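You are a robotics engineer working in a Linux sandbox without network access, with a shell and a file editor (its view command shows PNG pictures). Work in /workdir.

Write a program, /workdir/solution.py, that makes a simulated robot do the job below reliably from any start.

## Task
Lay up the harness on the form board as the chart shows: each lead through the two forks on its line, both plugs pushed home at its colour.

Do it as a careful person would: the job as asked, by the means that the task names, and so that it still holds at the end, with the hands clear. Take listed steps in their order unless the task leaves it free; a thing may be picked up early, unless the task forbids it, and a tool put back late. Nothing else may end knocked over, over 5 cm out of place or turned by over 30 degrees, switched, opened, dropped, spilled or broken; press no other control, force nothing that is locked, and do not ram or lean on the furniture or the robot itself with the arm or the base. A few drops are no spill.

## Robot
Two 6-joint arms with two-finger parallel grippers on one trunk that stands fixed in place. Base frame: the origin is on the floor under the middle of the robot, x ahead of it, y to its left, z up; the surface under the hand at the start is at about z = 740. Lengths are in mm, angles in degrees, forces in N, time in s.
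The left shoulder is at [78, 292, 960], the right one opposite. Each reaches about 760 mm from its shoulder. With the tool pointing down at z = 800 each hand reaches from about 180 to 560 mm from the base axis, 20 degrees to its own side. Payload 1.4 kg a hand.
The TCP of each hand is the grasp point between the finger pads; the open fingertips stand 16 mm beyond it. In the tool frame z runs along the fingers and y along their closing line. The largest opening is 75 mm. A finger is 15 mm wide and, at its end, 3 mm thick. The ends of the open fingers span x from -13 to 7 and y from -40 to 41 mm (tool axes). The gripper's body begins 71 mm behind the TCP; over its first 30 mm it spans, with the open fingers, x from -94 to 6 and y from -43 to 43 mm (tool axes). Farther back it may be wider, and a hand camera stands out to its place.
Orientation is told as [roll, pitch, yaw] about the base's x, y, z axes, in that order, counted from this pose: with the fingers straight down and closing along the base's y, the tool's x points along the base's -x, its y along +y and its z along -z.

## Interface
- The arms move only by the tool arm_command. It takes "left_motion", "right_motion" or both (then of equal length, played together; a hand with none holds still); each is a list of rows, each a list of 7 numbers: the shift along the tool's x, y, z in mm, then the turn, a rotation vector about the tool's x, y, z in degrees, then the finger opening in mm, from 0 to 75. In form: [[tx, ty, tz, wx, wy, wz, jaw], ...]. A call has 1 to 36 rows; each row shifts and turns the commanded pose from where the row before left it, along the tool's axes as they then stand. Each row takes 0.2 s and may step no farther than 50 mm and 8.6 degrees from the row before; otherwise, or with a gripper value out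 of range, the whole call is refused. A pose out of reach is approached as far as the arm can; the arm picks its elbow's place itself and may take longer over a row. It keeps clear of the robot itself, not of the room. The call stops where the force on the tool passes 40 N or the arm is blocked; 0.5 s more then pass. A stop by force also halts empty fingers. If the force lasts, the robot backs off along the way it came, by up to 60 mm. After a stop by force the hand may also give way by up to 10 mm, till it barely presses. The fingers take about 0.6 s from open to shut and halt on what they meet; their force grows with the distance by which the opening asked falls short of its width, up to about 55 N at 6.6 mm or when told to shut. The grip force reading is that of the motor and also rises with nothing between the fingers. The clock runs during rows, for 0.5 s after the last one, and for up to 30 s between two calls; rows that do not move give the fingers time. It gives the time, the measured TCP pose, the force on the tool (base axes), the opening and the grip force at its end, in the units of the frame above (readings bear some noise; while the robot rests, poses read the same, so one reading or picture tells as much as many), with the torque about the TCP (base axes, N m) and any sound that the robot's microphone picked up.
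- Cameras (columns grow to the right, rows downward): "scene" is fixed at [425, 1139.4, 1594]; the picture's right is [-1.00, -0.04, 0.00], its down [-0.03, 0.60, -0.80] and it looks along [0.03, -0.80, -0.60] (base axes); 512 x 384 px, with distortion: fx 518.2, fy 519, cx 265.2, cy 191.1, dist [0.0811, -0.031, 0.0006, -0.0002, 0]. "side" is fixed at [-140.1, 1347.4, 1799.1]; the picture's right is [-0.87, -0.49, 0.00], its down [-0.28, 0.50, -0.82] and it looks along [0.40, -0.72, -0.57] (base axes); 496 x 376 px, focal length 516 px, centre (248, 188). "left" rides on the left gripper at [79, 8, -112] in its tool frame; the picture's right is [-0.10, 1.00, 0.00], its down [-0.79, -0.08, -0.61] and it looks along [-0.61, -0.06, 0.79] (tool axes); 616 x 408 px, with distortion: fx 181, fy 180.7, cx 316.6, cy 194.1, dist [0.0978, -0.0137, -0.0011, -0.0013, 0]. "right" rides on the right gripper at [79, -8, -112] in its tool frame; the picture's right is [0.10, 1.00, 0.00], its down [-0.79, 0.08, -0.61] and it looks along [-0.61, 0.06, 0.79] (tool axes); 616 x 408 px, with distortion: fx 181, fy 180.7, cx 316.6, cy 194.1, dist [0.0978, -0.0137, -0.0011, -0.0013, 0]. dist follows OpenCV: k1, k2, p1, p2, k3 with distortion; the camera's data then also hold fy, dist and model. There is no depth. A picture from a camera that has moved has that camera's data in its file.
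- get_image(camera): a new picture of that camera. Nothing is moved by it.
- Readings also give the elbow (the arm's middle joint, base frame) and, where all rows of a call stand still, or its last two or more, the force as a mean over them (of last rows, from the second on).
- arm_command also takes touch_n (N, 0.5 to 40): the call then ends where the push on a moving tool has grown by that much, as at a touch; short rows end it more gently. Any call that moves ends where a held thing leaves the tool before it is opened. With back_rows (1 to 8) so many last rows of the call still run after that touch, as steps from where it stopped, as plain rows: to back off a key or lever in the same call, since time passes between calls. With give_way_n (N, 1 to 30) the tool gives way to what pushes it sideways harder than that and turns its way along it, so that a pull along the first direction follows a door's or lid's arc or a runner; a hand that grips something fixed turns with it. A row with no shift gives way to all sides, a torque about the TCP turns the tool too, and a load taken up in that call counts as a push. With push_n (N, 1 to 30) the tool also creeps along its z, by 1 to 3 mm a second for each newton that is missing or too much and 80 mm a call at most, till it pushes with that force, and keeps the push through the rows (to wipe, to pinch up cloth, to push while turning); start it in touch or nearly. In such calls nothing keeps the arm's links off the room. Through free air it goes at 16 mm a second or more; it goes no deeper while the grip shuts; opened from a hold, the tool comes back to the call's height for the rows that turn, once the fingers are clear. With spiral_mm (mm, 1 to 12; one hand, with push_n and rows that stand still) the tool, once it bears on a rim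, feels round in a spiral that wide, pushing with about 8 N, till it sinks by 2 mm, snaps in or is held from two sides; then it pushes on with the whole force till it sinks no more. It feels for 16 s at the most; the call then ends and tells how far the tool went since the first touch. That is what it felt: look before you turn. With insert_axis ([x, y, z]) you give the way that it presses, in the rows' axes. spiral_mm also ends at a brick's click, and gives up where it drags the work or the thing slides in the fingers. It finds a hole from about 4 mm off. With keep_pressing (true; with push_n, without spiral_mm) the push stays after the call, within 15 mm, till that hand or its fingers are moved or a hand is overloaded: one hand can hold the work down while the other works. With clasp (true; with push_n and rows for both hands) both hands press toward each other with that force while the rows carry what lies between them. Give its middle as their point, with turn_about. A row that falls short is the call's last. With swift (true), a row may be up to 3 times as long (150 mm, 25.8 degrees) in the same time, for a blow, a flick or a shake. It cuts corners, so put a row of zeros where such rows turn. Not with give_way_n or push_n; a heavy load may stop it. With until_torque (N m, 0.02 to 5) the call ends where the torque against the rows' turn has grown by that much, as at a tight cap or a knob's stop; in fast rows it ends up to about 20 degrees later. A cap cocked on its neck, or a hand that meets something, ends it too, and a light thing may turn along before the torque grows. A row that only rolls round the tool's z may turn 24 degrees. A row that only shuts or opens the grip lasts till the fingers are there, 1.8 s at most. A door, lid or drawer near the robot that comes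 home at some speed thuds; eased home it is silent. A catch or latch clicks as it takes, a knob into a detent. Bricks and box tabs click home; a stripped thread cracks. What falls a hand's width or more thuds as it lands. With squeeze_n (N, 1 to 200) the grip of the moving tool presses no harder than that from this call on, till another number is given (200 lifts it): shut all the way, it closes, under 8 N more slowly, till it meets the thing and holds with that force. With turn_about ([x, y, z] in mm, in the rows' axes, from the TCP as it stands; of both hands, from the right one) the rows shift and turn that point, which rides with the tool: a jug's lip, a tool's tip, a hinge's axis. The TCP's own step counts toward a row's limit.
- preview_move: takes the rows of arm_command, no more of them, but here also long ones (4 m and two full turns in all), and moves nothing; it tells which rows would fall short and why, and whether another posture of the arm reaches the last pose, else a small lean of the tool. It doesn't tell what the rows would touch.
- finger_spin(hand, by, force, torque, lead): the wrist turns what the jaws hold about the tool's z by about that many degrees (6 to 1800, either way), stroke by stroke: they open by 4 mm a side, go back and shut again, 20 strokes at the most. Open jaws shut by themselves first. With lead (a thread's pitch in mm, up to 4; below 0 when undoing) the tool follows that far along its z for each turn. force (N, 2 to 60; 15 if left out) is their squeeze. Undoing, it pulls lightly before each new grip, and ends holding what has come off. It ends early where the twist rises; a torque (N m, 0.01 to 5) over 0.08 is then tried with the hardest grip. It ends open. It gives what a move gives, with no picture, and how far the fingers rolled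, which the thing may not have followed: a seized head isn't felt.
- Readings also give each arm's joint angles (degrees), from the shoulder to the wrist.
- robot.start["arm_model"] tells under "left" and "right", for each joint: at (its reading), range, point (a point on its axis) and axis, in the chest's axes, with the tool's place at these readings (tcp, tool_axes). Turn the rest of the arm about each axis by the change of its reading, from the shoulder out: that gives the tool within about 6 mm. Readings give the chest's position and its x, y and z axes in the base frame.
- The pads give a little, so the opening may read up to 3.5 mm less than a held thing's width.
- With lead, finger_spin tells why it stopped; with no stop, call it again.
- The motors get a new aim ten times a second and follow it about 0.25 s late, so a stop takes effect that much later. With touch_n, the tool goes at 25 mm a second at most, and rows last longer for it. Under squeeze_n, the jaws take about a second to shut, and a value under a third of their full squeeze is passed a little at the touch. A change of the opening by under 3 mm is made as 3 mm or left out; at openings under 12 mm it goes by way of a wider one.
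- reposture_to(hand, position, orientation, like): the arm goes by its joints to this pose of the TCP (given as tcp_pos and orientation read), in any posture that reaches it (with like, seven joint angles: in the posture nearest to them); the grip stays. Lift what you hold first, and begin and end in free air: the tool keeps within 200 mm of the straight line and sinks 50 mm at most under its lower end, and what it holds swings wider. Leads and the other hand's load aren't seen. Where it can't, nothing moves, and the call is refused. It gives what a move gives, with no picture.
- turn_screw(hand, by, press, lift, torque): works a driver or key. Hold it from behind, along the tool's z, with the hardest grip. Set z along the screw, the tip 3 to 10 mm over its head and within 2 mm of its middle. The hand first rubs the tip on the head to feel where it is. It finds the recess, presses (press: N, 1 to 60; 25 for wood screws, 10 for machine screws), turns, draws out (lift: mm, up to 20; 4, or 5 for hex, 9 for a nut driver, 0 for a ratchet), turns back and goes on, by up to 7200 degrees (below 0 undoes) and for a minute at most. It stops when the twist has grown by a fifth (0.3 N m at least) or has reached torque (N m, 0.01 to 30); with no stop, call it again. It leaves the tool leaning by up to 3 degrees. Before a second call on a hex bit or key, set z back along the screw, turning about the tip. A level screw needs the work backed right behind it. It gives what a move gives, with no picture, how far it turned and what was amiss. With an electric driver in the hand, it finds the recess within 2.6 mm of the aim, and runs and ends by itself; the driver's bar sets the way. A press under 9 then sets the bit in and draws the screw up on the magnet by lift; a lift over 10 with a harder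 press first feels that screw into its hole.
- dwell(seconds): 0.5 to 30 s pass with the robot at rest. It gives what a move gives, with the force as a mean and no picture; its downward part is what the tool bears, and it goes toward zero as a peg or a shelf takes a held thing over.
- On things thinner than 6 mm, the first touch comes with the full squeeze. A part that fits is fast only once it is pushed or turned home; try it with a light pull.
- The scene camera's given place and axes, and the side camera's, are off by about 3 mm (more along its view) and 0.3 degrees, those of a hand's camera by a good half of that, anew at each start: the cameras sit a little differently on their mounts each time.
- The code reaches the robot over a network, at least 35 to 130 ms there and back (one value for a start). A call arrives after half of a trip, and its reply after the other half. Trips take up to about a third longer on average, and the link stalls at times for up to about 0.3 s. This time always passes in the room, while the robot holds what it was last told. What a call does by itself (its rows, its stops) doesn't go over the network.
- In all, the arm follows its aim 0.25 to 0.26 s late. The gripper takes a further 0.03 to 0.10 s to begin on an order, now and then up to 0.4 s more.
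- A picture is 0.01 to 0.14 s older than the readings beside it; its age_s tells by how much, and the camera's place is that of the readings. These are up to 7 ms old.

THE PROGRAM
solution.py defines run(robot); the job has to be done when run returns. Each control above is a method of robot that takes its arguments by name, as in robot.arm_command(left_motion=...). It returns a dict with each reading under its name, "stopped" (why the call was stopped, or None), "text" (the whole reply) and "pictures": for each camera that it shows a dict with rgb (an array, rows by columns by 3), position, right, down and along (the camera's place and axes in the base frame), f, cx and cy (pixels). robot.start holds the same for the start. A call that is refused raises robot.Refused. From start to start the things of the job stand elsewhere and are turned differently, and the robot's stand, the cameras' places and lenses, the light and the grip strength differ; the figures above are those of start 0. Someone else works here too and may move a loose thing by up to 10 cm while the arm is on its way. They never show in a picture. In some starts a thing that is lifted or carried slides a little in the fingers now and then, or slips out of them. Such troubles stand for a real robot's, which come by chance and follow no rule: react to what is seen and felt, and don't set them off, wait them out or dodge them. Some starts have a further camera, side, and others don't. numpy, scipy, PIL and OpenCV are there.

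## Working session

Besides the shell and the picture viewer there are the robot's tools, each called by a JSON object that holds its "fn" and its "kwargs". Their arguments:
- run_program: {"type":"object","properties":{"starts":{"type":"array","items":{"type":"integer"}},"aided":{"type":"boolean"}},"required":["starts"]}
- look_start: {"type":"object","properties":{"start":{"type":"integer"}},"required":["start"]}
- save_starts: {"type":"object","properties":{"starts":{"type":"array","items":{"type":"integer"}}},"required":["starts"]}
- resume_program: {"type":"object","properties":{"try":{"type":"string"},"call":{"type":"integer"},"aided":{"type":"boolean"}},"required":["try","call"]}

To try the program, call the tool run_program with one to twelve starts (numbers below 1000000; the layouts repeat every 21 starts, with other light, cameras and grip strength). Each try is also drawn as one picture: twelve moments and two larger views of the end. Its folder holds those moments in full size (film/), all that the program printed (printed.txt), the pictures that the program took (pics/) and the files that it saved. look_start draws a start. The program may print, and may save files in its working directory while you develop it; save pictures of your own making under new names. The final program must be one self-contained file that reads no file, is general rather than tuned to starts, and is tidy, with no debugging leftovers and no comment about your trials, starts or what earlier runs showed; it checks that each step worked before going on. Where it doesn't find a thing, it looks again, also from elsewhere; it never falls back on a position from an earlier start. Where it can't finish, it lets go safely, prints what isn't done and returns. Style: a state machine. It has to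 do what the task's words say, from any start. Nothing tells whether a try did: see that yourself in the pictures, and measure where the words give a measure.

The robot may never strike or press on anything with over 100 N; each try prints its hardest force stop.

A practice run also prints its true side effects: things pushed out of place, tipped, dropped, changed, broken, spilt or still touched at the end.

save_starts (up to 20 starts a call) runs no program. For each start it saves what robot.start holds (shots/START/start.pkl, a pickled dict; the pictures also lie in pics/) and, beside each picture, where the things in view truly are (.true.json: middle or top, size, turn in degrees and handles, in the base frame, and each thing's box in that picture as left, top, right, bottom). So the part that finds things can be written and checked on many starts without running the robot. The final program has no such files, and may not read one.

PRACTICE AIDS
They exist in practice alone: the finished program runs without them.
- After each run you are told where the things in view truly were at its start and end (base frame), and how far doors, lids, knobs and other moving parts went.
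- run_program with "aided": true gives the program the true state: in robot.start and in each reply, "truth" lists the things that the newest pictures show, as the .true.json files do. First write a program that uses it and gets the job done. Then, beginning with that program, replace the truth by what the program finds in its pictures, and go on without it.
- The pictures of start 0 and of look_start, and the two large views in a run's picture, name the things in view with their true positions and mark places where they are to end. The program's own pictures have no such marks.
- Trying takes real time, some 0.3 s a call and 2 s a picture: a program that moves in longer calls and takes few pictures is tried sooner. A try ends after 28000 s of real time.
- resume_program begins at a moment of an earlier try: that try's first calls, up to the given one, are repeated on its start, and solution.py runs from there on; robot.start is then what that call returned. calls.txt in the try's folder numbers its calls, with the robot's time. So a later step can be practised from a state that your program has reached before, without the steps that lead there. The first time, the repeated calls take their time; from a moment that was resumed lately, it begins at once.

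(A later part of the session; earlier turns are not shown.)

```bash
cd /workdir; cat src/d_*.py src/e_*.py
```

```text
# ---------------------------------------------------------------- the arms

CAMERA_MOUNT = {"left": pose((79.2, 8.1, -112.3), turn((-28.46, -31.37, 91.75))),
                "right": pose((78.6, -8.0, -112.5), turn((-30.59, -27.72, 81.12)))}
# Where fingertips() puts the tips when a camera sits exactly on its mount.
TIPS_SEEN = np.array([6.5, 0.0, 9.0])
# N m for a radian, and the share of a joint's give that its motor doesn't read.
JOINT_STIFFNESS = np.array([73.0, 73.0, 73.0, 9.5, 9.5, 9.5])
JOINT_FLEX = np.array([0.1, 0.1, 0.1, 0.055, 0.055, 0.055])
# How far friction lets each joint trail its command, in degrees.
JOINT_PLAY = np.array([0.16, 0.75, 0.36, 0.25, 0.33, 0.25])


class PoseError:
    """Gaussian-process estimate of the step from a hand's read pose to its true one, learnt from board sightings."""

    def __init__(self, chain):
        self.chain, self.sightings, self.weights = chain, [], None

    def describe(self, read, moment):
        q = self.chain.solve(read)[0]
        jac = self.chain.jacobian(q)
        basis = np.zeros((6, 21))
        basis[3:, :6] = 2.0 * jac[3:]
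        basis[:, 6:12] = 0.3 * jac
        basis[:3, 12:15], basis[3:, 15:18] = 8.0 * np.eye(3), 0.4 * np.eye(3)
        basis[:3, 18:] = 1.5 * read[:3, :3]
        place = np.r_[read[:3, 3], 150 * read[:3, 0], 250 * read[:3, 2]]
        return basis, place, moment

    @staticmethod
    def kernel(first, second):
        (basis_a, place_a, time_a), (basis_b, place_b, time_b) = (map(np.array, zip(*s)) for s in (first, second))
        far = norm(place_a[:, None] - place_b[None])
        smooth = np.exp(-0.5 * (far / 250) ** 2)
        local = np.exp(-far / 60 - np.abs(time_a[:, None] - time_b[None]) / 12)
        return (basis_a.reshape(-1, 21) @ basis_b.reshape(-1, 21).T
                + np.kron(smooth, np.diag([4, 4, 4, 0.5, 0.5, 0.5])) + np.kron(local, np.diag([1, 1, 1, 0.1, 0.1, 0.1])))

    def add(self, read, moment, step, covariance):
        self.sightings.append((self.describe(read, moment), step, covariance))
        if len(self.sightings) > 36:
            places = np.array([s[0][1] for s in self.sightings])
            gaps = norm(places[:, None] - places[None]) + 1e6 * np.tri(len(places))
            del self.sightings[int(gaps[:-6].min(1).argmin())]
        self.known = [s[0] for s in self.sightings]
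        gram = self.kernel(self.known, self.known)
        for i, (_, _, noise) in enumerate(self.sightings):
            gram[6 * i:6 * i + 6, 6 * i:6 * i + 6] += noise + 1e-4 * np.eye(6)
        self.inverse = np.linalg.inv(gram)
        self.weights = self.inverse @ np.concatenate([s[1] for s in self.sightings])

    def predict(self, read, moment, with_spread=False):
        here = [self.describe(read, moment)]
        if self.weights is None:
            step, covariance = np.zeros(6), self.kernel(here, here)
        else:
            link = self.kernel(here, self.known)
            step = link @ self.weights
            covariance = self.kernel(here, here) - link @ self.inverse @ link.T if with_spread else None
        return (step, np.sqrt(np.abs(np.diag(covariance)))) if with_spread else step


class Arm:
    """One arm: what it reads, what it was last told, and where its tool truly is."""

    def __init__(self, side, start):
        joints = start["arm_model"][side]["point"]
        base = np.array(start["chest position"]) + [joints[0][0], joints[0][1], joints[1][2]]
        self.side, self.mount, self.outward = side, CAMERA_MOUNT[side], Y if side == "left" else -Y
        self.chain = Chain(base, 1 if side == "right" else -1)
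        self.error = PoseError(self.chain)
        self.take(start)
        self.command, self.jaw, self.adrift = self.read, WIDEST, True
        self.sag, self.sense = np.zeros(6), np.zeros(6)

    def take(self, reply):
        angles = Rotation.from_euler("xyz", reply[self.side + "_orientation"], degrees=True)
        self.read = pose(reply[self.side + "_tcp_pos"], angles.as_matrix() @ DOWN)
        self.q = np.delete(reply[self.side + "_joint angles"], 2)
        self.force = np.array(reply[self.side + "_contact_force"])  # trace
        self.width, self.time = reply[self.side + "_gripper_width"], reply["time"]

    @property
    def tool(self):
        return nudged(self.read, self.error.predict(self.read, self.time))

    def as_read(self, tool):
        """The pose that the arm reads when its tool truly stands at the given one."""
        return nudged(tool, -self.error.predict(tool, self.time))

    @property
    def aim(self):
        """The commanded joint angles."""
        return self.chain.solve(self.command)[0]

    def command_for(self, angles):
        low, high = (JOINT_RANGE + [0.7, -0.7]).T
        return self.chain.forward(np.clip(angles, np.maximum(low, [-360, -360, FOREARM_ANGLE + 12, -360, 0, -360]), high))

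    def path(self, start, goal, count):
        """Joint angles from one read pose to another: along a straight line, or directly where that is out of reach."""
        step, shares = step_between(start, goal), np.arange(1, count + 1) / count
        q0, q1 = self.chain.solve(start)[0], self.chain.solve(goal)[0]
        poses = [nudged(start, step * share) for share in shares]
        angles = [self.chain.solve(p)[0] for p in poses]
        if np.abs(np.diff([q0] + angles, axis=0)).max() < 20 and all(self.chain.margin(p) > 1 for p in poses):
            return angles
        return [q0 + (q1 - q0) * share for share in shares]

    def course(self, angles):
        """Commands that take the joints through rows of angles, each joint led by its sag and its play."""
        commands, before = [], self.q
        for q in angles:
            moving = np.abs(q - before) > 0.15
            self.sense, before = np.where(moving, np.sign(q - before), self.sense), np.where(moving, q, before)
            commands.append(self.command_for(q + self.sag + JOINT_PLAY * self.sense))
        return commands

    def yield_to(self, force, point):
        """How far the soft joints give (degrees) when a point of the tool presses with a force."""
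        lever = self.chain.jacobian(self.q, apply(self.read, point))[:3] / np.radians(1) / 1000
        return np.degrees(lever.T @ force / JOINT_STIFFNESS)

    def joint_step(self, step, point):
        """The change of the joints that moves a point of the tool by a small step; the sticky shoulder rests."""
        weights = np.array([1, 1, 1, 0.6, 0.6, 0.6])
        jac = self.chain.jacobian(self.q, apply(self.read, point)) * weights[:, None]
        return np.linalg.solve(jac.T @ jac + np.diag([0.02, 1e4, 0.05, 0.02, 0.02, 0.02]), jac.T @ (weights * step))


class Rig:
    """The robot's two arms and its cameras."""

    def __init__(self, robot):
        self.robot = robot
        self.arms = [Arm(side, robot.start) for side in ("left", "right")]
        self.board, self.snapped = None, False
        self.fixed = {name: None for name in ("scene", "side") if name in robot.start["pictures"]}

    def play(self, paths):
        """Sends each arm its list of commanded poses; tells whether all rows ran.

        After a stop, the robot goes on from where it has come to rest."""
        length = max(len(p) for p in paths.values())
        stages = [{arm: arm.command for arm in paths}]
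        for i in range(length):
            before = stages[-1]
            steps = {arm: step_between(before[arm], path[min(i, len(path) - 1)]) for arm, path in paths.items()}
            count = int(max(max(norm(s[:3]) / 48, norm(s[3:]) / 8.4) for s in steps.values())) + 1
            stages += [{arm: nudged(before[arm], steps[arm] * (k + 1) / count) for arm in paths} for k in range(count)]
        for first in range(1, len(stages), 36):
            motions = {}
            for arm in paths:
                rows = motions[arm.side + "_motion"] = []
                for stage in stages[first:first + 36]:
                    step = inv(arm.command) @ stage[arm]
                    rows.append([*step[:3, 3].tolist(), *turn_of(step[:3, :3]).tolist(), float(arm.jaw)])
                    arm.command = stage[arm]
            if not self.send(**motions):
                self.send(**{arm.side + "_motion": [[0, 0, 0, 0, 0, 0, float(arm.jaw)]] * 4 for arm in paths})
                for arm in paths:
                    arm.command, arm.sag, arm.adrift = arm.read, np.zeros(6), True
                return False
        return True

    def send(self, **motions):
        reply = self.robot.arm_command(**motions)
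        self.snapped |= "snap" in str(reply.get("heard"))
        for arm in self.arms:
            arm.take(reply)
        return not reply["stopped"] and "out of reach" not in reply["text"]

    def reposture(self, arm, angles):
        """Sends an arm by its joints to given angles. That also settles its command, which a stop leaves adrift."""
        command = arm.command_for(angles)
        orientation = Rotation.from_matrix(command[:3, :3] @ DOWN).as_euler("xyz", degrees=True)
        try:
            reply = self.robot.reposture_to(hand=arm.side, position=command[:3, 3].tolist(), orientation=orientation.tolist(),
                                            like=np.insert(angles, 2, 0).tolist())
        except self.robot.Refused as e:
            trace("refused", None, e)
            return
        arm.take(reply)
        arm.adrift = bool(reply["stopped"])
        arm.command, arm.sag = arm.read if arm.adrift else command, np.zeros(6)

    def move(self, *stages, stride=30.0, touching=False):
        """Takes the tools through stages, each a true pose for one arm or both; in free air, notes how they sag."""
        arms = [arm for arm in self.arms if any(arm in stage for stage in stages)]
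        for arm in arms:
            if arm.adrift and not touching:
                self.reposture(arm, arm.chain.solve(arm.read)[0])
        places = {arm: arm.read for arm in arms}
        angles = {arm: [arm.chain.solve(arm.read)[0]] * 2 for arm in arms}
        for stage in stages:
            goals = {**places, **{arm: arm.as_read(tool) for arm, tool in stage.items()}}
            steps = [step_between(places[arm], goals[arm]) for arm in arms]
            count = int(max(max(norm(s[:3]), 4.5 * norm(s[3:])) for s in steps) / stride) + 1
            for arm in arms:
                angles[arm] += arm.path(places[arm], goals[arm], count)
            places = goals
        paths = {}
        for arm in arms:
            rows = np.array(angles[arm] + 2 * angles[arm][-1:])
            paths[arm] = arm.course((rows[:-2] + 2 * rows[1:-1] + rows[2:]) / 4 if stride > 8 else rows[2:-1])
        done = self.play(paths)
        for arm in arms:
            if done and not touching:
                arm.sag = np.clip((arm.sag + arm.aim - arm.q - JOINT_PLAY * arm.sense) / 2, -2, 2)
                trace("settle", None, f"{arm.side} sag {arm.sag}")
        return done

    def travel(self, arm, tool):
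        """Brings an empty hand over the fittings to a pose."""
        def raised(t):
            return shifted(t, max(0, self.board[2, 3] + 100 - t[2, 3]) * Z)

        near = norm((tool - arm.tool)[:2, 3]) < 25
        stages = [{arm: tool}] if near else [{arm: raised(arm.tool)}, {arm: raised(tool)}, {arm: tool}]
        return self.move(*stages, stride=20 if near else 40)

    def shift_joints(self, arm, *changes):
        """Turns the joints by small angles in turn, taking up the play of those that change their way."""
        aim, commands = arm.aim, []
        for change in changes:
            sense = np.where(np.abs(change) > 0.07, np.sign(change), arm.sense)
            change, arm.sense = change + 0.85 * JOINT_PLAY * (sense - arm.sense), sense
            rows = max(2, int(np.abs(change).max() / 3) + 1)
            commands += [arm.command_for(aim + change * min(1, (i + 1) / rows)) for i in range(rows + 1)]
            aim = aim + change
        return self.play({arm: commands})

    def set_jaws(self, openings, rows=4):
        for arm, opening in openings.items():
            arm.jaw = opening
        return self.play({arm: [arm.command] * rows for arm in openings})

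    def picture(self, camera):
        return View(self.robot.get_image(camera=camera)["pictures"][camera])

    def overview(self, name):
        """A picture from a fixed camera, placed as the board has shown it to stand."""
        view = self.picture(name)
        if self.fixed[name] is not None:
            view.camera = self.fixed[name]
        return view

    def shoot(self, arm):
        """A picture from a hand at rest, with the pose and the time that the arm read then."""
        for _ in range(4):
            view, before = self.picture(arm.side), arm.read
            view.read = arm.read = view.camera @ inv(CAMERA_MOUNT[arm.side])
            if norm((arm.read - before)[:3, 3]) < 1.5:
                break
            trace("moving", None, (arm.read - before)[:3, 3])
        view.time = arm.time
        view.block_gripper()
        return view

    def place(self, arm, view, loaded=False):
        """Sets a hand's picture right by the board, where that shows; an unloaded arm learns its error from it."""
        step, spread = arm.error.predict(view.read, view.time, True)
        spread = 2 * spread + [1, 1, 1, 0.3, 0.3, 0.3]
        if loaded:
            flex = arm.chain.jacobian(arm.q) @ (JOINT_FLEX * (arm.q - arm.aim))
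            step, spread = step + flex, spread + 0.3 * np.abs(flex)
        frame = inv(self.board) @ nudged(view.read, step)

        def starts():
            if spread[3:].max() < 2.5:
                yield np.zeros(6)
            yield np.r_[0, 0, 0, view.coarse_turn(frame, arm.mount, np.clip(1.5 * spread[3:].max(), 2, 8))]
            yield from (np.r_[shift, 0, 0, 0] for shift in (5 * Y, -5 * Y, 5 * X, -5 * X))

        fits = []
        for start in starts():
            fits.append(view.fit_board(frame, arm.mount, spread, start))
            if fits[-1][2] > 0.7 * fits[-1][3]:
                break
        state, covariance, fitting, shown = max(fits, key=lambda fit: fit[2] - 0.3 * fit[3])
        view.placed = fitting >= 25 and fitting > 0.5 * shown
        view.doubt = np.sqrt(covariance[2, 2]) if view.placed else spread[2] / 2
        view.counts = fitting, shown  # trace
        view.tool = self.board @ nudged(frame, state) if view.placed else nudged(view.read, step)
        if view.placed and not loaded:
            arm.error.add(view.read, view.time, step_between(view.read, view.tool), covariance)
        view.camera = view.tool @ arm.mount
        return view

    def look(self, arm, loaded=False):
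        return self.place(arm, self.shoot(arm), loaded)

    def park(self, *arms):
        """Takes empty hands out of the way, each to its own side."""
        for arm in arms:
            tool = pose(np.array([400, 0, 930]) + 300 * arm.outward, turn(-90 * arm.outward[1] * Z) @ DOWN)
            if not (self.travel(arm, tool) or self.travel(arm, tool)):
                self.reposture(arm, arm.chain.solve(tool)[0])


# ---------------------------------------------------------------- grips, reach and clearance

BOOT_WIDTH, FORK_HEIGHT, FORK_HALF_GAP = 7.0, 55.0, 11.5
OBSTACLES = np.vstack([HOUSINGS, [[(-BOARD_HALF[0], -BOARD_HALF[1], -40), (BOARD_HALF[0], BOARD_HALF[1], 0)]],
                       [[(x - 21, y - 5, 0), (x + 21, y + 5, FORK_HEIGHT)] for x, y in FORKS]])


def hand_spheres(opening):
    """Centres (tool frame) and radii that outline the fingers, the gripper's body, its camera and its motor."""
    spheres = []
    for z in (16, 11, 5, -3, -12, -22, -33, -44, -55, -66):
        thickness = np.interp(-z, (-16, 12, 41, 66), (3, 8.5, 21, 28))
        for x, y in itertools.product(np.linspace(z - 22, FINGER_EDGE, 2 + (16 - z) // 12), (1, 0, -1)):
            spheres.append((x, y * (opening / 2 + thickness), z, 0))
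    spheres += [(x, y, -79, 8) for x in np.linspace(-86, -2, 6) for y in np.linspace(-37, 37, 5)]
    spheres += [(86, 0, -120, 38), (35, 0, -135, 25), (-44, 0, -125, 42)]
    spheres = np.array(spheres, float)
    return spheres[:, :3], spheres[:, 3]


HAND_CENTRES, HAND_RADII = hand_spheres(14)


def boot_grip(roll, tilt):
    """The tool's pose in the plug's frame: fingers shut on the round boot, their straight edge behind the body."""
    lean = np.radians([abs(roll), tilt])
    rotation = turn(roll * Y) @ turn(-tilt * X) @ np.array([[0, 1, 0], [1, 0, 0], [0, 0, -1.0]])
    beyond = (BODY_HALF[2] - 1 - (BOOT_WIDTH / 2 + 3) * np.sin(lean[0])) / np.cos(lean[0]) - 6 * abs(np.sin(lean[1]))
    edge = np.array([0, -BODY_HALF[1] - (BODY_HALF[2] if tilt > 0 else beyond) * abs(np.tan(lean[1])), 0])
    return pose(edge - rotation @ [FINGER_EDGE, 0, FINGERTIP - max(beyond, 3.5)], rotation)


def clearance(chain, board, tool):
    """How far the hand and wrist keep from the board's fittings and the table; the fingertips may come closer."""
    joints = chain.frames(chain.solve(tool)[0])[0]
    centres = apply(inv(board), np.vstack([apply(tool, HAND_CENTRES), joints[3:5], (joints[2] + 2 * joints[3]) / 3]))
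    gaps = np.maximum(OBSTACLES[:, 0] - centres[:, None], centres[:, None] - OBSTACLES[:, 1])
    distance = norm(np.maximum(gaps, 0)) + np.minimum(gaps.max(2), 0)
    lying = centres[:, 2] + BOARD_THICKNESS
    tips = np.r_[HAND_CENTRES[:, 2] > 0, False, False, False]
    on_board = gaps[:, len(HOUSINGS), :2].max(1) < -4
    distance[tips & on_board, len(HOUSINGS)] += 8
    lying[tips] += 8
    return float(np.min(np.minimum(distance.min(1), lying) - np.r_[HAND_RADII, 50, 45, 40]))


def room(arm, board, tool):
    """How comfortably an arm stands at a pose: below 0 where it can't reach or would touch something."""
    reach = arm.chain.margin(arm.as_read(tool)) - 3
    return reach if reach < 0 else min(reach, 4 * (clearance(arm.chain, board, tool) - 1.5))


def plan_grip(arm, board, plug, stops=()):
    """The easiest grip on a lying plug that also serves at the stops (plug poses): its cost and the grip, or None."""
    best, plug = None, shifted(plug, (board[2, 3] + rest_height(apply(inv(board), plug[:3, 3])) + BODY_HALF[2] - plug[2, 3]) * Z)
    rolls, tilts = range(-65, 66, 5), (0, 10, -10) if stops else range(-30, 31, 10)
    if stops:
        serving = [abs(r) for r in rolls if all(room(arm, board, stop @ boot_grip(r, 0)) > 6 for stop in stops)]
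        rolls = [r for r in rolls if abs(r) <= max(20, min(serving, default=40))]
    for cost, roll, tilt in sorted((abs(r) + max(0, abs(r) - 30) + 1.5 * abs(t), r, t) for r in rolls for t in tilts):
        if best and cost >= best[0]:
            break
        grip, rooms = boot_grip(roll, tilt), []
        for place in (plug, shifted(plug, 50 * Z), *stops):
            rooms.append(room(arm, board, place @ grip))
            if rooms[-1] < 0:
                break
        cost += 1.5 * max(0, 10 - min(rooms)) + 1.5 * max(0, 18 - min(rooms[2:], default=18))
        if min(rooms) >= 0 and (not best or cost < best[0]):
            best = cost, grip
    return best


def reaching(arm, point):
    """The most upright pose, with the camera to the outside, that brings a tool to a point with ease."""
    way = point - arm.chain.base
    heading = turn(np.degrees(np.arctan2(way[1], way[0])) * Z)
    tools = [pose(point, heading @ turn(-lean * Y) @ turn(-90 * arm.outward[1] * Z) @ DOWN) for lean in range(0, 140, 5)]
    return max(tools, key=lambda tool: min(arm.chain.margin(tool), 14))


def within_reach(arm, point):
    """The point itself, or the nearest one at its height that the arm reaches."""
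    for share in np.arange(1, 0.3, -0.025):
        nearer = point + (arm.chain.base - point) * (1 - share, 1 - share, 0)
        if arm.chain.margin(reaching(arm, nearer)) > 9:
            break
    return nearer


def facing(position, way):
    """A level plug's pose with its nose pointing that way."""
    return pose(position, turn(np.degrees(np.arctan2(-way[0], way[1])) * Z))


def socket_poses(colour):
    """Poses (board frame) of a lead's two plugs when they are home."""
    a, _, b, _ = LINES[colour]
    return (facing([a[0], a[1] - BODY_HALF[1], HOLE_HEIGHT], Y), facing([b[0], b[1] + BODY_HALF[1], HOLE_HEIGHT], -Y))


def laying_poses(colour):
    """Poses (board frame) of a lead's plugs that let it sag into both its forks."""
    first, second = (np.r_[FORKS[i], 0] for i in (0, LINES[colour][1]))
    inward = 4 * np.sign(second[0]) * X
    way = unit(second - first - 2 * inward)
    a = first + inward - 95 * way
    return facing(a + 42 * Z, -way), facing(a + (LEAD_LENGTH[colour] - 10) * way + 52 * Z, way)
```

```bash
cd /workdir; cat src/f_*.py src/g_*.py
```

```text
# ---------------------------------------------------------------- finding the board and the plugs

TABLE_HEIGHT = 740.0


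def plan_grid(x_range, y_range, z, cell):
    xs, ys = np.arange(*x_range, cell), np.arange(*y_range, cell)
    return np.stack(np.broadcast_arrays(xs[:, None], ys[None], z), -1).astype(float)


def find_board(view):
    """The board's pose as a view shows it; None where it doesn't show."""
    cell, half = 4.0, (65, 95)
    grid = plan_grid((100, 1000), (-800, 800), TABLE_HEIGHT + BOARD_THICKNESS, cell)
    pixels = view.project(grid)
    plan = np.where(view.open_at(pixels), np.minimum(sample(view.maps["white"], pixels), 0.8), 0.3).astype(np.float32)
    local = plan_grid(*[(-h * cell, (h + 0.5) * cell) for h in half], 0, cell)
    guesses = []
    for yaw in range(-24, 25, 3):
        beyond = (np.abs(local @ turn(yaw * Z))[..., :2] - BOARD_HALF).max(-1)
        inside, outside = (beyond < 0) & (beyond > -30), (beyond > 0) & (beyond < 24)
        pattern = (inside / inside.sum() - outside / outside.sum()).astype(np.float32)
        scores = cv2.matchTemplate(plan, pattern, cv2.TM_CCORR)
        for i, j in np.argwhere(scores >= cv2.dilate(scores, np.ones((9, 9), np.uint8))):
            guesses.append((scores[i, j], pose(grid[i + half[0], j + half[1]], turn(yaw * Z))))
    best, board = 0.4, None
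    for _, guess in sorted(guesses, key=lambda g: -g[0])[:6]:
        for along in (0, -25, 25, -50, 50, -75, 75):
            start = guess @ pose(along * Y)
            state, _, fitting, shown = view.fit_board(np.eye(4), inv(start) @ view.camera, (12, 12, 5, 0.3, 0.3, 2),
                                                      spans=(5, 4, 3, 2.5, 2))
            if fitting >= 100 and fitting > best * shown:
                best, board = fitting / shown, start @ inv(nudged(np.eye(4), state))
        if best > 0.5:
            break
    trace("board", None, round(best, 2))
    return board


def rest_height(points):
    """Height of the surface (board frame) under points: the board or the table."""
    return np.where(np.all(np.abs(points[..., :2]) < BOARD_HALF, -1), 0.0, -BOARD_THICKNESS)


def plug_probes():
    """Points in a lying plug's frame that should show its colour, and points around it that should not."""
    inside = [(x, y, z) for x in (-7, 0, 7) for y in (-11, -4, 4, 11) for z in (-3, 6)]
    inside += [(x, y, 1) for x in (-4, 4) for y in (17, 23)] * 3 + [(0, y, -3) for y in (-28, -34, -40)]
    outside = [(x, y, 0) for x in (-17, 17) for y in (-12, -4, 4, 12)] + [(x, 32, 0) for x in (-6, 0, 6)]
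    outside += [(x, y, 0) for x in (-1, 1) for x, y in ((13 * x, 23), (9 * x, -21), (9 * x, -27))] + [(0, -19, 0)] * 2
    return np.array(inside, float), np.array(outside, float)


PROBES_INSIDE, PROBES_OUTSIDE = plug_probes()


def find_plugs(view, board, colour):
    """Plugs of a colour that lie on the table or the board: pairs of a worth up to 1 and a pose, best first."""
    cell = 2.5
    grid = plan_grid((-230, 380), (-700, 700), 0, cell)
    grid[..., 2] = rest_height(grid) + BODY_HALF[2]
    pixels = view.project(apply(board, grid))
    plan = sample(view.purity(colour), pixels) * view.open_at(pixels, 1)
    bulk, around = cv2.blur(plan, (7, 7)), cv2.blur(plan, (33, 33))
    peaks = (bulk > 0.5) & (around < 0.45) & (bulk + 1e-3 >= cv2.dilate(bulk, np.ones((9, 9), np.uint8)))
    count, _, _, middles = cv2.connectedComponentsWithStats(cv2.dilate(peaks.astype(np.uint8), np.ones((3, 3), np.uint8)))
    eye, found = apply(inv(board), view.camera[:3, 3]), []
    turns = np.array([turn(yaw * Z) for yaw in range(0, 360, 10)])
    shifts = plan_grid((-12, 13), (-12, 13), 0, 3).reshape(-1, 3)
    ring = 42 * turns[::2, :, 0] - BODY_HALF[2] * Z
    for j, i in np.round(middles[1:count]).astype(int):
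        middle = grid[i, j]
        if ray_hits_boxes(middle, (eye - middle)[None], HOUSINGS + [[2.0], [-2.0]], 1)[0]:
            continue
        on_paper = np.mean(sample(view.maps["white"], view.project(apply(board, middle + ring))) > 0.45) > 0.4
        if on_paper and np.any(np.abs(middle[:2]) > BOARD_HALF + 25):
            continue
        worth = 0
        for probes, sign in ((PROBES_INSIDE, 1), (PROBES_OUTSIDE, -1)):
            points = middle + shifts[:, None, None] + np.einsum("tij,pj->tpi", turns, probes)
            worth = worth + sign * sample(view.purity(colour), view.project(apply(board, points))).mean(-1)
        s, t = np.unravel_index(worth.argmax(), worth.shape)
        place = middle + shifts[s]
        place[2] = rest_height(place) + BODY_HALF[2]
        found.append((float(worth[s, t]), board @ pose(place, turns[t])))
    kept = []
    for worth, plug in sorted(found, key=lambda f: -f[0]):
        if worth > 0.4 and all(norm(plug[:3, 3] - other[:3, 3]) > 30 for _, other in kept):
            kept.append((worth, plug))
    return kept


def likeliest_plugs(sightings, known, length):
    """The loose plugs of a lead that several views agree on best, beside its known plugs; None while in doubt."""
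    votes = []
    for _, plug in sorted(itertools.chain(*sightings), key=lambda f: -f[0]):
        others = known + [p for _, p in votes]
        if all(norm(plug[:3, 3] - other[:3, 3]) > 30 for other in others):
            near = [max((w for w, p in found if norm(p[:3, 3] - plug[:3, 3]) < 22), default=0) for found in sightings]
            votes.append((sum(max(0, worth - 0.5) for worth in near), plug))
    choices = []
    for chosen in itertools.combinations([vote for vote in votes if vote[0] > 0.25], 2 - len(known)):
        a, b = known + [plug for _, plug in chosen]
        if norm(a[:3, 3] - b[:3, 3]) < length + 35:
            choices.append((sum(vote for vote, _ in chosen), [plug for _, plug in chosen]))
    return max(choices, key=lambda choice: choice[0])[1] if choices else None


def misses_fork(views, board, colour, fork):
    """Whether several views agree that a lead passes a fork elsewhere than between its prongs."""
    places = plan_grid((-70, 71), (2, 80), 0, 2.0)[..., [0, 2, 1]].reshape(-1, 3)
    ways = unit([(x, 1, z) for x in (-1.2, -0.8, -0.4, 0, 0.4, 0.8, 1.2) for z in (-0.4, 0, 0.4)])
    worth = 0
    for side in (-1, 1):
        points = apply(board, np.r_[fork, 0] + places[:, None, None] + side * ways[:, None] * np.arange(0, 16, 4.0)[:, None])
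        total, count = 0, 0
        for view in views:
            pixels = view.project(points)
            seen = view.open_at(pixels)
            total, count = total + np.sum(seen * sample(view.purity(colour), pixels), -1), count + np.sum(seen, -1)
        worth = worth + (total / np.maximum(count, 10)).max(1) / 2
    inside = (np.abs(places[:, 0]) < FORK_HALF_GAP) & (places[:, 2] < FORK_HEIGHT - 10)
    trace("fork", None, colour[0], *[f"{worth[m].max():.2f}@{places[m][worth[m].argmax(), 0]:.0f},{places[m][worth[m].argmax(), 2]:.0f}" for m in (inside, ~inside)])
    return worth[~inside].max() > max(0.5, worth[inside].max() + 0.05)


def best_way(worth):
    """The row, for each column, of the unbroken way across a map that gathers the most worth."""
    totals = [worth[:, 0]]
    for column in worth.T[1:]:
        before = np.pad(totals[-1], 1, constant_values=-np.inf)
        totals.append(column + np.max([before[:-2] - 0.1, before[1:-1], before[2:] - 0.1], 0))
    rows = [int(totals[-1].argmax())]
    for total in totals[-2::-1]:
        near = np.clip(rows[-1] + np.array([0, -1, 1]), 0, len(total) - 1)
        rows.append(near[np.argmax(total[near] - (0, 0.1, 0.1))])
    return np.array(rows[::-1])


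def laying_order(views, board):
    """The colours in the order in which their loose leads come free: those in front first, upper before lower."""
    grid = plan_grid((-230, 300), (-560, 560), 3 - BOARD_THICKNESS, 1.5)
    points, nearest = apply(board, grid), np.where(np.all(np.abs(grid[..., :2]) < BOARD_HALF + 5, -1), 0, 450.0)
    plans = np.zeros((len(COLOURS), *nearest.shape))
    for view in views:
        pixels, far = view.project(points), norm(points - view.camera[:3, 3])
        better = view.open_at(pixels) & (far < nearest)
        plans[:, better] = [sample(view.purity(colour), pixels[better]) for colour in COLOURS]
        nearest[better] = far[better]
    ranks = {}
    for colour, own in zip(COLOURS, plans):
        others = np.clip(2 * (plans.sum(0) - own) - 1, 0, 1)
        way = best_way(own - others), np.arange(own.shape[1])
        ranks[colour] = own[way] @ grid[way][:, 0] > 0, round(others[way].sum())
        trace("rank", None, colour, round(own[way].sum() * 1.5), round(others[way].sum(), 1))
    return sorted(COLOURS, key=ranks.get)


# ---------------------------------------------------------------- handling one plug

LOOSE, HELD, HOME, SEATED = "lying loose", "held", "home and held", "in its socket and let go"
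# How far a plug may be off its guess, along and about its own axes.
GRIPPED_SPREAD, HELD_SPREAD = (2, 3, 0.7, 2, 3, 6), (0.5, 1.5, 0.25, 4, 1, 3)
SLID_SPREAD, SEATED_SPREAD = (1.5, 5, 1.5, 14, 10, 6), (0.5, 5, 0.3, 1.5, 0.7, 1)
WIDE_SPANS = (14, 11, 8, 6, 4, 3, 2.5, 2.5)
# How deep the nose is when it has reached the latch, and is home.
AT_LATCH, AT_HOME = 4.5, 9.8
TOUCH_FORCE, FEED_FORCES, HOME_FORCES = 2.0, (7, 9, 11, 13), (28, 33, 38, 43)


class End:
    """One end of a lead with the hand that works it."""

    def __init__(self, rig, colour, index):
        self.rig, self.colour, self.index, self.arm = rig, colour, index, rig.arms[index]
        self.socket = rig.board @ socket_poses(colour)[index]
        self.mouth, self.stops = self.socket @ pose(BODY_HALF[1] * Y), (self.socket, self.before_socket(18))
        self.state, self.lying, self.hold, self.berth = LOOSE, None, None, None
        self.grip, self.square, self.misses = None, False, 0

    def before_socket(self, gap):
        return self.socket @ pose([0, -NOSE_LENGTH - gap, 0])

    def tool_for(self, plug):
        return plug @ inv(self.hold)

    def eased(self, plug, most=60):
        """The tool's pose that carries the plug there, rolled about the lead no more than reach and room ask for."""
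        tools = {roll: self.tool_for(plug @ pose(rotation=turn(roll * Y))) for roll in range(-most, most + 1, 5)}
        return tools[max(tools, key=lambda roll: min(room(self.arm, self.rig.board, tools[roll]), 12) - 0.1 * abs(roll))]

    @property
    def plug(self):
        return self.lying if self.state == LOOSE else self.arm.tool @ self.hold if self.state == HELD else self.socket

    def rest_level(self):
        board = self.rig.board
        lying = board[2, 3] + rest_height(apply(inv(board), self.lying[:3, 3])) + BODY_HALF[2]
        return lying if self.state == LOOSE else self.socket[2, 3]

    def sight(self, reach=150):
        """Finds the lying plug anew, within reach of where it was; tells whether it is there."""
        view, board = self.rig.look(self.arm), self.rig.board
        spread = (5, 5, 0.5 + 1.5 * view.doubt, 1, 1, 8)
        plug, share = view.fit_plug(board, self.colour, self.lying, spread)
        if share < 0.8:
            guesses = [p for _, p in find_plugs(view, board, self.colour) if norm(p[:3, 3] - self.lying[:3, 3]) < reach]
            fits = [view.fit_plug(board, self.colour, p, spread) for p in guesses[:4]]
            plug, share = max(fits + [(plug, share)], key=lambda f: f[1])
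        trace("sight", self, view, plug, share, view.doubt)
        plug = self.arm.tool @ inv(view.tool) @ plug
        self.lying = facing(plug[:3, 3], plug[:3, 1]) if share > 0.55 else None
        return share > 0.55

    def pick(self, grip, square):
        """Takes the plug by its boot; tells whether the hand holds it. Breaks off if the plug has moved.

        The fingers come down behind the plug's body and close up to it. Where the hand leans, the lower one slides
        along the table till it is under the boot. A square grip is one that serves for the socket."""
        rig, arm, planned = self.rig, self.arm, self.lying
        slant, outward = abs(grip[0, 2]), np.sign(grip[0, 2]) * X
        short, under, ahead = -9 * slant ** 2, max(0, 10 * slant - 4), 4 + 2 * slant
        press = -4 - 6 * slant - 14 * max(0, slant - 0.5) if self.state == LOOSE else 0

        def tool(forth, out, height):
            return {arm: self.lying @ pose(forth * Y + out * outward + height * Z) @ grip}

        def astray():
            return norm((arm.tool - tool(-7, short, 0)[arm])[:2, 3])

        arm.jaw = 17
        for height in (70, 20)[int(norm((arm.tool - tool(-7, short, 40)[arm])[:3, 3]) < 40):]:
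            if not (rig.travel(arm, tool(-7, short, height)[arm]) and self.sight()):
                return False
            change = step_between(planned, self.lying)
            if norm(change[:3]) > 25 or abs(change[5]) > 12:
                return False
        for _ in range(2):
            if astray() > 2 and not rig.move(tool(-7, short, 15), stride=6):
                return False
        if astray() > 6 or not rig.move(tool(-7, short, 2), stride=5):
            return False
        trace("low", self, step_between(tool(-7, short, 2)[arm], arm.tool)[:3] @ self.lying[:3, :3])
        arm.jaw = 12.5 if slant < 0.3 else 17
        rig.move(tool(-6, short, 2), tool(ahead, short, 2), tool(ahead + 1, short, press), stride=3, touching=True)
        arm.jaw = 12.5
        rig.move(tool(ahead + 1, under, press - 4 * slant), stride=2, touching=True)
        rig.set_jaws({arm: 0})
        if self.measure_grip(grip, slant) and (self.sits_square() or not square):
            self.state, self.grip, self.square = HELD, grip, square
        else:
            self.let_go()
        return self.state == HELD

    def measure_grip(self, grip, slant):
        """Finds how the plug sits in the fingers that have just shut; tells whether they hold its boot."""
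        view = self.rig.look(self.arm, loaded=True)
        shift = apply(view.tool @ inv(grip), BOOT) - apply(self.lying, BOOT)
        guess = shifted(self.lying, np.r_[shift[:2], 0.5 + self.rest_level() - self.lying[2, 3]])
        spread = GRIPPED_SPREAD + np.array([0, 0, view.doubt, 4 * slant, 10 * slant, 0])
        plug, share = view.fit_plug(self.rig.board, self.colour, guess, spread, BOOT, WIDE_SPANS)
        self.hold = inv(view.tool) @ plug
        trace("shut", self, view, plug, share, self.arm.force)
        return share > 0.5 and 4 < self.arm.width < 8.5 and apply(self.hold, BOOT)[2] < FINGERTIP + 1

    def sits_square(self):
        """Whether the fingers hold the whole boot, well inside their tips."""
        boot = apply(self.hold, BOOT)
        return self.arm.width > 6.1 and boot[0] < 5.5 and boot[2] < FINGERTIP - 1.5

    def follow(self, view):
        """Follows the plug's slipping in the fingers; tells whether it is still there."""
        guess, board = view.tool @ self.hold, self.rig.board
        plug, share = view.fit_plug(board, self.colour, guess, HELD_SPREAD, BOOT)
        if share < 0.7:
            slid, better = view.fit_plug(board, self.colour, guess, SLID_SPREAD, BOOT, WIDE_SPANS)
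            if better > share + 0.15:
                plug, share = slid, better
        if share > 0.55:
            self.hold = inv(view.tool) @ plug
        self.share = share  # trace
        return share > 0.3 and self.arm.width > 1.5

    def check_hold(self):
        view = self.rig.look(self.arm)
        if not self.follow(view):
            self.state, self.lying = LOOSE, None
        trace("hold", self, view, view.tool @ self.hold, self.share)
        return self.state == HELD

    def let_go(self):
        """Opens the fingers a little and draws them up and away from the plug."""
        self.rig.set_jaws({self.arm: 16})
        tool = self.arm.tool
        clear = shifted(tool, -14 * tool[:3, 2] - 3 * tool[:3, 0] + 4 * Z)
        self.rig.move({self.arm: clear}, {self.arm: shifted(clear, 35 * Z)}, stride=12, touching=True)

    def watch(self, loaded=True):
        """Notes where the nose's tip and the boot stand from the socket's mouth, and how deep the nose is in it.

        A picture tells least along its line of sight; so the depth is read where that line meets the socket's axis."""
        view = self.rig.look(self.arm, loaded)
        self.follow(view)
        self.nose, self.boot = apply(inv(self.mouth) @ view.tool @ self.hold, [NOSE_TIP, BOOT])
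        sight = self.nose - apply(inv(self.mouth), view.camera[:3, 3])
        self.unsure = unit(sight * (1, 0, 1))
        nearest = self.nose - sight * (self.nose @ self.unsure) / (sight @ self.unsure)
        self.depth = nearest[1] if norm(nearest[::2]) < 1.7 and norm(nearest - self.nose) < 10 else -np.inf
        trace("nose", self, view, view.tool @ self.hold, self.share, self.nose, max(self.depth, -9.9), self.boot, apply(self.hold, BOOT), self.arm.width)

    def sits_home(self):
        """Looks from above, and in doubt once more from elsewhere, whether the plug sits all the way in its socket."""
        for shift in (45 * Z, 55 * Z + 20 * self.arm.outward):
            self.rig.travel(self.arm, shifted(self.socket @ self.grip, shift))
            view = self.rig.look(self.arm)
            plug, share = view.fit_plug(self.rig.board, self.colour, self.socket, SEATED_SPREAD)
            trace("seated", self, view, plug, share, (inv(self.socket) @ plug)[1, 3] + NOSE_LENGTH)
            if share > 0.55 and (inv(self.socket) @ plug)[1, 3] + NOSE_LENGTH > AT_HOME:
                return True
        return False

    def change(self, shift=(0, 0, 0), force=0.0, roll=0.0):
        """The change of the joints that shifts the nose (socket's axes), adds to its push and rolls it."""
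        arm, axes, nose = self.arm, self.socket[:3, :3], apply(self.hold, NOSE_TIP)
        return arm.joint_step(np.r_[axes @ shift, roll * axes[:, 1]], nose) + arm.yield_to(force * axes[:, 1], nose)

    def work(self, *changes, loaded=True):
        done = self.rig.shift_joints(self.arm, *changes)
        self.watch(loaded)
        return done

    def caught(self):
        return self.depth + self.nose[1] > 1.6

    def find_mouth(self):
        """Sets the nose lightly on the socket's face and sweeps it, along the line of sight, till its chamfer catches."""
        self.rig.move({self.arm: self.tool_for(self.before_socket(8))}, stride=6)
        self.watch(loaded=False)
        for _ in range(3):
            if norm(self.nose[::2]) > 2.5 or self.nose[1] < -9:
                self.work(self.change(-self.nose - 5 * Y), loaded=False)
        for count in range(8):
            along = self.nose @ self.unsure
            aside, way = self.nose * (1, 0, 1) - along * self.unsure, -1 if along > 2.5 else 1
            start, end = -way * max(4, abs(along)), way * min(7 + count, 10)
            changes = [self.change((start - along) * self.unsure - aside),
                       self.change((max(0, -self.nose[1]) + (count > 0)) * Y, TOUCH_FORCE * (count == 0))]
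            if norm(aside) < 3.5:
                changes += [self.change((end - start) / 3 * self.unsure)] * 3 + [self.change((2 * way - end) * self.unsure)]
            trace("sweep", self)
            if not self.work(*changes):
                return False
            if self.caught():
                return True
        return False

    def feed(self):
        """Keeps the boot in line and rolls the caught nose to and fro till it slides in up to the latch."""
        for count, more in enumerate(np.diff([TOUCH_FORCE, *FEED_FORCES])):
            if self.depth >= AT_LATCH or not self.caught():
                break
            roll = 5 + 2 * count
            trace("work", self)
            self.work(self.change(1.5 * Y - self.boot * (1, 0, 1), more),
                      *[self.change(roll=share * roll) for share in (1, -2, 1)])
        return self.depth >= AT_LATCH

    def push_home(self):
        """Gives the fed plug short, ever firmer pushes; tells whether it has snapped home."""
        arm = self.arm
        for force in HOME_FORCES:
            rest, push = arm.q + arm.sag + self.change(6 * Y - self.boot * (1, 0, 1)), self.change(force=1)
            forces = [*np.arange(12, force, 5), force, force, force, *np.arange(force - 6, 2, -6), 2, 2]
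            self.rig.play({arm: [arm.command_for(rest + f * push) for f in forces]})
            trace("push", self, force, "snap" * self.rig.snapped or "-", self.arm.force)
            self.watch()
            if self.rig.snapped or self.depth < AT_LATCH:
                break
        return self.rig.snapped

    def withdraw(self):
        """Takes the push off the plug and draws it straight back till it is clear of the socket."""
        self.work(self.arm.q + self.arm.sag - self.arm.aim, self.change(-(max(self.nose[1], 0) + 12) * Y))
        for _ in range(8):
            if self.nose[1] > -5:
                self.work(self.change(-4 * Y, -2), *[self.change(roll=roll) for roll in (3, -6, 3)])
        return self.nose[1] <= -5

    def unplug(self):
        """Draws a plug that is home, and still in the fingers, out of its socket."""
        self.state = HELD
        self.watch()
        self.withdraw()

    def take_back(self):
        """Grips a plug that was left in its socket again and draws it out. One that isn't there counts as loose."""
        for _ in range(3):
            self.lying = self.socket
            if self.pick(self.grip, True):
                self.unplug()
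            elif self.lying is None:
                self.state = LOOSE
            if self.state != SEATED:
                break

    def insert(self):
        """Takes the plug from before its socket home, or back again; tells whether it is home."""
        self.rig.snapped = False
        if self.find_mouth() and self.feed() and self.push_home():
            self.state = HOME
        else:
            self.withdraw()
        return self.state == HOME
```

```bash
cd /workdir; cat src/h_*.py
```

```text
# ---------------------------------------------------------------- the job, as a state machine

# How far before the board's middle a lead is laid out, and how far apart the hands keep.
LANE, HAND_GAP = 145.0, 250.0
STEPS_PER_LEAD = 36


class Setback(Exception):
    """A carrying move was stopped, or a plug is no longer held."""


class Job:
    """Each state is a method that does its step, checks it and returns the next state."""

    def __init__(self, robot):
        self.rig = Rig(robot)
        self.leads, self.waiting, self.routed, self.done = {}, [], set(), set()
        self.colour, self.ends, self.steps = None, [], 0

    def run(self):
        state = self.find_the_board
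        while state:
            trace("STATE", None, state.__name__, self.colour)
            self.steps += 1
            try:
                state = state()
            except (Setback, self.rig.robot.Refused):
                state = self.take_stock
            if self.steps > STEPS_PER_LEAD and state != self.next_lead:
                state, self.steps = self.give_up_lead, 0

    # ---- helpers

    def those(self, state):
        return [end for end in self.ends if end.state == state]

    def carry(self, *stages, stride):
        if not self.rig.move(*stages, stride=stride):
            raise Setback

    def check_holds(self):
        if not all([end.check_hold() for end in self.those(HELD)]):
            raise Setback

    def lane_spot(self, end, out):
        """Where a plug lies in front of the board, so far out to its hand's side."""
        middle = np.array([self.rig.board[0, 3] - LANE, 0, TABLE_HEIGHT + BODY_HALF[2]])
        return facing(middle + out * end.arm.outward, end.arm.outward)

    def put_down(self, spots):
        """Lowers the held plugs to their spots and lets go of those that want a better grip."""
        self.carry({end.arm: end.eased(shifted(spot, 16 * Z), 25) for end, spot in spots.items()}, stride=20)
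        for end, spot in spots.items():
            if not end.square:
                self.carry({end.arm: end.eased(shifted(spot, 1.5 * Z), 25)}, stride=6)
                end.let_go()
                end.state, end.lying, end.misses = LOOSE, spot, 0

    def aloft(self):
        """How high over the board the lower of the held plugs is."""
        return min(end.plug[2, 3] for end in self.those(HELD)) - self.rig.board[2, 3]

    def lookouts(self):
        """Pairs of poses from which the hands survey the table on both sides of the board."""
        for x, y, lean in ((400, 330, 0), (540, 380, 25), (520, 230, 25), (420, 500, 0), (540, 500, 30)):
            yield {arm: pose(np.array([x, 0, 930]) + y * arm.outward,
                             turn(-lean * Y) @ turn(-90 * arm.outward[1] * Z) @ DOWN) for arm in self.rig.arms}

    # ---- states

    def find_the_board(self):
        rig = self.rig
        views = {name: View(rig.robot.start["pictures"][name]) for name in rig.fixed}
        for lookout in (*self.lookouts(), None):
            boards = {name: find_board(view) for name, view in views.items()}
            found = [board for board in boards.values() if board is not None]
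            if found or not lookout:
                break
            rig.move(lookout)
            views = {name: rig.picture(name) for name in rig.fixed}
        if not found:
            return self.finish
        x, y = np.mean([board[:2, 3] for board in found], 0)
        yaw = np.mean([turn_of(board[:3, :3])[2] for board in found])
        rig.board = pose((x, y, TABLE_HEIGHT + BOARD_THICKNESS), turn(yaw * Z))
        for name, board in boards.items():
            if board is not None:
                rig.fixed[name] = rig.board @ inv(board) @ views[name].camera
        return self.calibrate

    def calibrate(self):
        """Finds how each camera sits on its hand, by the fingertips, and each arm's error, by the board."""
        rig = self.rig
        views, tips = {arm: [] for arm in rig.arms}, {}
        for count, (x, y) in enumerate(((-150, 150), (-110, 175), (-135, 200), (-95, 155), (-165, 185))):
            rig.move({arm: rig.board @ pose(np.array([x, 0, 125]) + y * arm.outward, turn(-15 * Y) @ DOWN)
                      for arm in rig.arms})
            for arm in rig.arms:
                views[arm].append(rig.shoot(arm))
                tips[arm] = fingertips(views[arm], arm.mount, WIDEST)
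            if count > 0 and all(tip is not None for tip in tips.values()):
                break
        for arm in rig.arms:
            if tips[arm] is not None:
                arm.mount = shifted(arm.mount, np.clip(TIPS_SEEN - tips[arm], -7, 7))
            for view in views[arm]:
                rig.place(arm, view)
            trace("tips", None, tips[arm], [view.counts for view in views[arm]])
        return self.survey

    def survey(self):
        """Looks along both sides of the board to see in which order the leads come free.

        Each lead has a second turn, in which it is checked once more or tried again."""
        rig, views = self.rig, []
        for x, y in ((-130, 120), (-130, -120), (130, -120), (130, 120)):
            points = {arm: apply(rig.board, (x, y, 110) + 170 * arm.outward) for arm in rig.arms}
            rig.move({arm: reaching(arm, within_reach(arm, point)) for arm, point in points.items()})
            views += [rig.look(arm) for arm in rig.arms]
        rig.move(next(self.lookouts()))
        self.waiting = 2 * laying_order(views, rig.board)
        self.leads = {colour: [End(rig, colour, index) for index in (0, 1)] for colour in COLOURS}
        return self.next_lead

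    def next_lead(self):
        if not self.waiting:
            return self.finish
        self.colour, self.steps = self.waiting.pop(0), 0
        self.ends = self.leads[self.colour]
        for end in self.ends:
            end.lying, end.misses = None, 0
        return self.inspect_plugs if self.those(SEATED) else self.locate

    def locate(self):
        """Looks for the loose plugs whose places aren't known, from more and more places."""
        rig = self.rig
        missing = [end for end in self.those(LOOSE) if end.lying is None]
        if not missing:
            return self.pick
        known = [end.plug for end in self.ends if end not in missing]
        free = [end.arm for end in self.those(LOOSE)]
        sightings = []
        for lookout in (None, *self.lookouts()):
            if lookout:
                for arm in free:
                    rig.travel(arm, lookout[arm])
            for view in [rig.overview(name) for name in rig.fixed] + [rig.look(arm) for arm in free]:
                sightings.append(find_plugs(view, rig.board, self.colour))
            plugs = likeliest_plugs(sightings, known, LEAD_LENGTH[self.colour])
            if plugs:
                for end, plug in zip(missing, sorted(plugs, key=lambda p: -p[1, 3])):
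                    end.lying = plug
                    trace("found", end, plug[:3, 3], turn_of(plug[:3, :3])[2].round())
                return self.pick
        return self.hoist if self.those(HELD) else self.give_up_lead

    def pick(self):
        """Takes the loose plugs, each in its hand; with a square grip where there is room for one.

        If neither hand can take its plug, they try each other's."""
        board, (first, second) = self.rig.board, self.ends
        for end in self.those(LOOSE)[::-1]:
            if self.those(HELD) and first.plug[1, 3] - second.plug[1, 3] < HAND_GAP:
                break
            square = plan_grip(end.arm, board, end.lying, end.stops)
            plan = square or plan_grip(end.arm, board, end.lying)
            trace("plan", end, bool(square), plan and (round(plan[0]), rt(plan[1])))
            end.berth = end.lying if square else None
            if plan and end.misses < 4 and not end.pick(plan[1], bool(square)):
                end.misses += 1
                return self.pick if end.lying is not None else self.locate
        if self.those(HELD):
            return self.hoist if self.those(LOOSE) else self.lift
        self.rig.park(*self.rig.arms)
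        first.lying, second.lying, first.misses, second.misses = second.lying, first.lying, 2, 2
        return self.pick

    def hoist(self):
        """Lifts the lead by its one held plug till it hangs free, and pays it out in front of the board."""
        (held,), (free,) = self.those(HELD), self.those(LOOSE)
        rig, arm, length = self.rig, held.arm, LEAD_LENGTH[self.colour]
        rig.park(free.arm)
        start = arm.tool[:3, 3] + 90 * Z
        foot = start - length / 2 * arm.outward if free.lying is None else free.lying[:3, 3]
        hanging, clear = TABLE_HEIGHT + length - 10, TABLE_HEIGHT + length + 90
        over = within_reach(arm, np.r_[foot[:2], hanging])
        landing = self.lane_spot(held, 130 - length / 2)[:3, 3] * (1, 1, 0) + 15 * X
        rise = [start + (over - start) * (1 - np.cos(a), 1 - np.cos(a), np.sin(a)) for a in np.radians((25, 50, 70, 90))]
        self.carry({arm: shifted(arm.tool, 40 * Z)}, *[{arm: reaching(arm, point)} for point in rise], stride=18)
        trace("hang", held)
        self.carry(*[{arm: reaching(arm, point)} for point in (within_reach(arm, np.r_[over[:2], clear]), landing + clear * Z)], stride=10)
        trace("hang", held)
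        self.check_holds()
        spot = self.lane_spot(held, 100 + length / 2)
        touch, low = landing + hanging * Z, spot[:3, 3] + 120 * Z
        self.carry(*[{arm: reaching(arm, touch + (low - touch) * share)} for share in np.linspace(0, 1, 6)], stride=14)
        self.check_holds()
        free.lying, free.misses = None, 0
        self.put_down({held: spot})
        return self.locate

    def lift(self):
        """Raises both plugs till the lead between them hangs above the forks."""
        span = norm((self.ends[0].plug - self.ends[1].plug)[:2, 3])
        sag = np.sqrt(max(0, LEAD_LENGTH[self.colour] ** 2 - span ** 2)) / 2
        height = self.rig.board[2, 3] + np.clip(sag + 30, 135, 260)
        self.routed.discard(self.colour)
        self.carry({end.arm: shifted(end.arm.tool, 30 * Z) for end in self.ends},
                   {end.arm: end.eased(shifted(end.plug, (height - end.plug[2, 3]) * Z)) for end in self.ends}, stride=20)
        self.check_holds()
        for end in self.ends:
            end.square = end.square and end.sits_square()
        return self.lay if all(end.square for end in self.ends) else self.set_down

    def set_down(self):
        """Lays the lead out where its plugs can be gripped squarely: back where it lay, or in front of the board."""
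        length, spots = LEAD_LENGTH[self.colour], {end: end.berth for end in self.ends}
        first, second = spots.values()
        if first is None or second is None or abs(norm((first - second)[:3, 3]) - length + 20) > 30:
            spots = {end: self.lane_spot(end, length / 2 - 10) for end in self.ends}
        self.carry({end.arm: end.eased(shifted(spots[end], (self.aloft() + 5) * Z)) for end in self.ends}, stride=25)
        self.check_holds()
        self.put_down(spots)
        return self.pick

    def lay(self):
        """Lowers the lead, held by both plugs, into its two forks, and brings the first plug before its socket.

        The second plug swings round its fork at full stretch, so that no slack drapes over another socket."""
        board, (first, second) = self.rig.board, self.ends
        places = {end: board @ laying_poses(self.colour)[end.index] for end in self.ends}

        def over(height):
            return {end.arm: end.eased(shifted(places[end], height * Z)) for end in self.ends}

        self.carry(over(max(85, self.aloft() - 50)), over(85), stride=25)
        self.check_holds()
        self.carry(over(75), over(0), stride=12)
        fork = apply(board, np.r_[FORKS[LINES[self.colour][1]], 0])
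        laid, way = (places[second][:3, 3] - fork) * (1, 1, 0), unit((second.socket[:3, 3] - fork) * (1, 1, 0))

        def stretched(length, way):
            return second.eased(facing(fork + length * way + 58 * Z, way))

        used = norm(apply(inv(board), first.socket[:3, 3])[:2] - FORKS[0]) + norm(FORKS[1] - FORKS[0]) + 15
        self.carry({second.arm: stretched(norm(laid) + 4, unit(unit(laid) + way))}, {second.arm: stretched(norm(laid) + 4, way)},
                   {first.arm: first.tool_for(shifted(first.before_socket(18), 22 * Z)),
                    second.arm: stretched(LEAD_LENGTH[self.colour] - used, way)}, stride=10)
        return self.plug_in

    def plug_in(self):
        """Brings the next held plug before its socket and pushes it home."""
        end = self.those(HELD)[0]
        self.carry({end.arm: end.tool_for(shifted(end.before_socket(18), (22, 32)[end.index] * Z))},
                   {end.arm: end.tool_for(end.before_socket(18))}, stride=10)
        for _ in range(3):
            if not end.check_hold():
                break
            if end.insert():
                return self.plug_in if self.those(HELD) else self.release
        end.square = False
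        return self.take_stock

    def release(self):
        for end in self.those(HOME):
            end.let_go()
            end.state = SEATED
        return self.inspect_plugs

    def inspect_plugs(self):
        """Looks whether both plugs sit home; one that doesn't is drawn out and plugged in anew."""
        faulty = [end for end in self.ends if end.state != SEATED or not end.sits_home()]
        if not faulty:
            return self.next_lead if self.colour in self.done else self.inspect_forks
        self.done.discard(self.colour)
        for end in faulty:
            if end.state == SEATED:
                end.take_back()
        return self.plug_in if all(end.state == HELD for end in faulty) else self.take_stock

    def inspect_forks(self):
        """Looks from several places whether the lead runs through both its forks."""
        rig, arm, views = self.rig, self.rig.arms[0], []
        if self.colour not in self.routed:
            rig.park(rig.arms[1])
            for x, y in ((-60, 90), (30, 90), (45, -40), (-55, -40)):
                rig.travel(arm, reaching(arm, apply(rig.board, (x, y, 100))))
                views.append(rig.look(arm))
                trace("survey", self.ends[0], views[-1], self.ends[0].socket, 0.0)
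            rig.park(arm)
            if any([misses_fork(views, rig.board, self.colour, fork) for fork in FORKS[[0, LINES[self.colour][1]]]]):
                return self.take_stock
        self.routed.add(self.colour)
        self.done.add(self.colour)
        return self.next_lead

    def take_stock(self):
        """After a setback, sees what the hands still hold, frees the plugs from their sockets and starts afresh."""
        for end in self.those(HOME):
            end.unplug()
        for end in self.those(HELD):
            end.check_hold()
        for end in self.those(LOOSE):
            end.let_go()
        for end in self.those(SEATED):
            end.take_back()
        return self.give_up_lead if self.those(SEATED) else self.locate if self.those(LOOSE) else self.lift

    def give_up_lead(self):
        """Lets go of the lead; what hangs free of the board is laid down in front of it first."""
        if self.those(HELD) and self.aloft() > 70:
            for end in self.ends:
                end.square = False
            with contextlib.suppress(Setback):
                self.put_down({end: self.lane_spot(end, LEAD_LENGTH[self.colour] / 2 - 10) for end in self.those(HELD)})
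        for end in self.those(HELD) + self.those(HOME):
            end.let_go()
            end.state = SEATED if end.state == HOME else LOOSE
        self.rig.park(*self.rig.arms)
        return self.next_lead

    def finish(self):
        if self.leads:
            self.rig.park(*self.rig.arms)
        for colour in COLOURS:
            if colour not in self.done:
                print(f"Not done: the {colour} lead.")


def run(robot):
    Job(robot).run()
```

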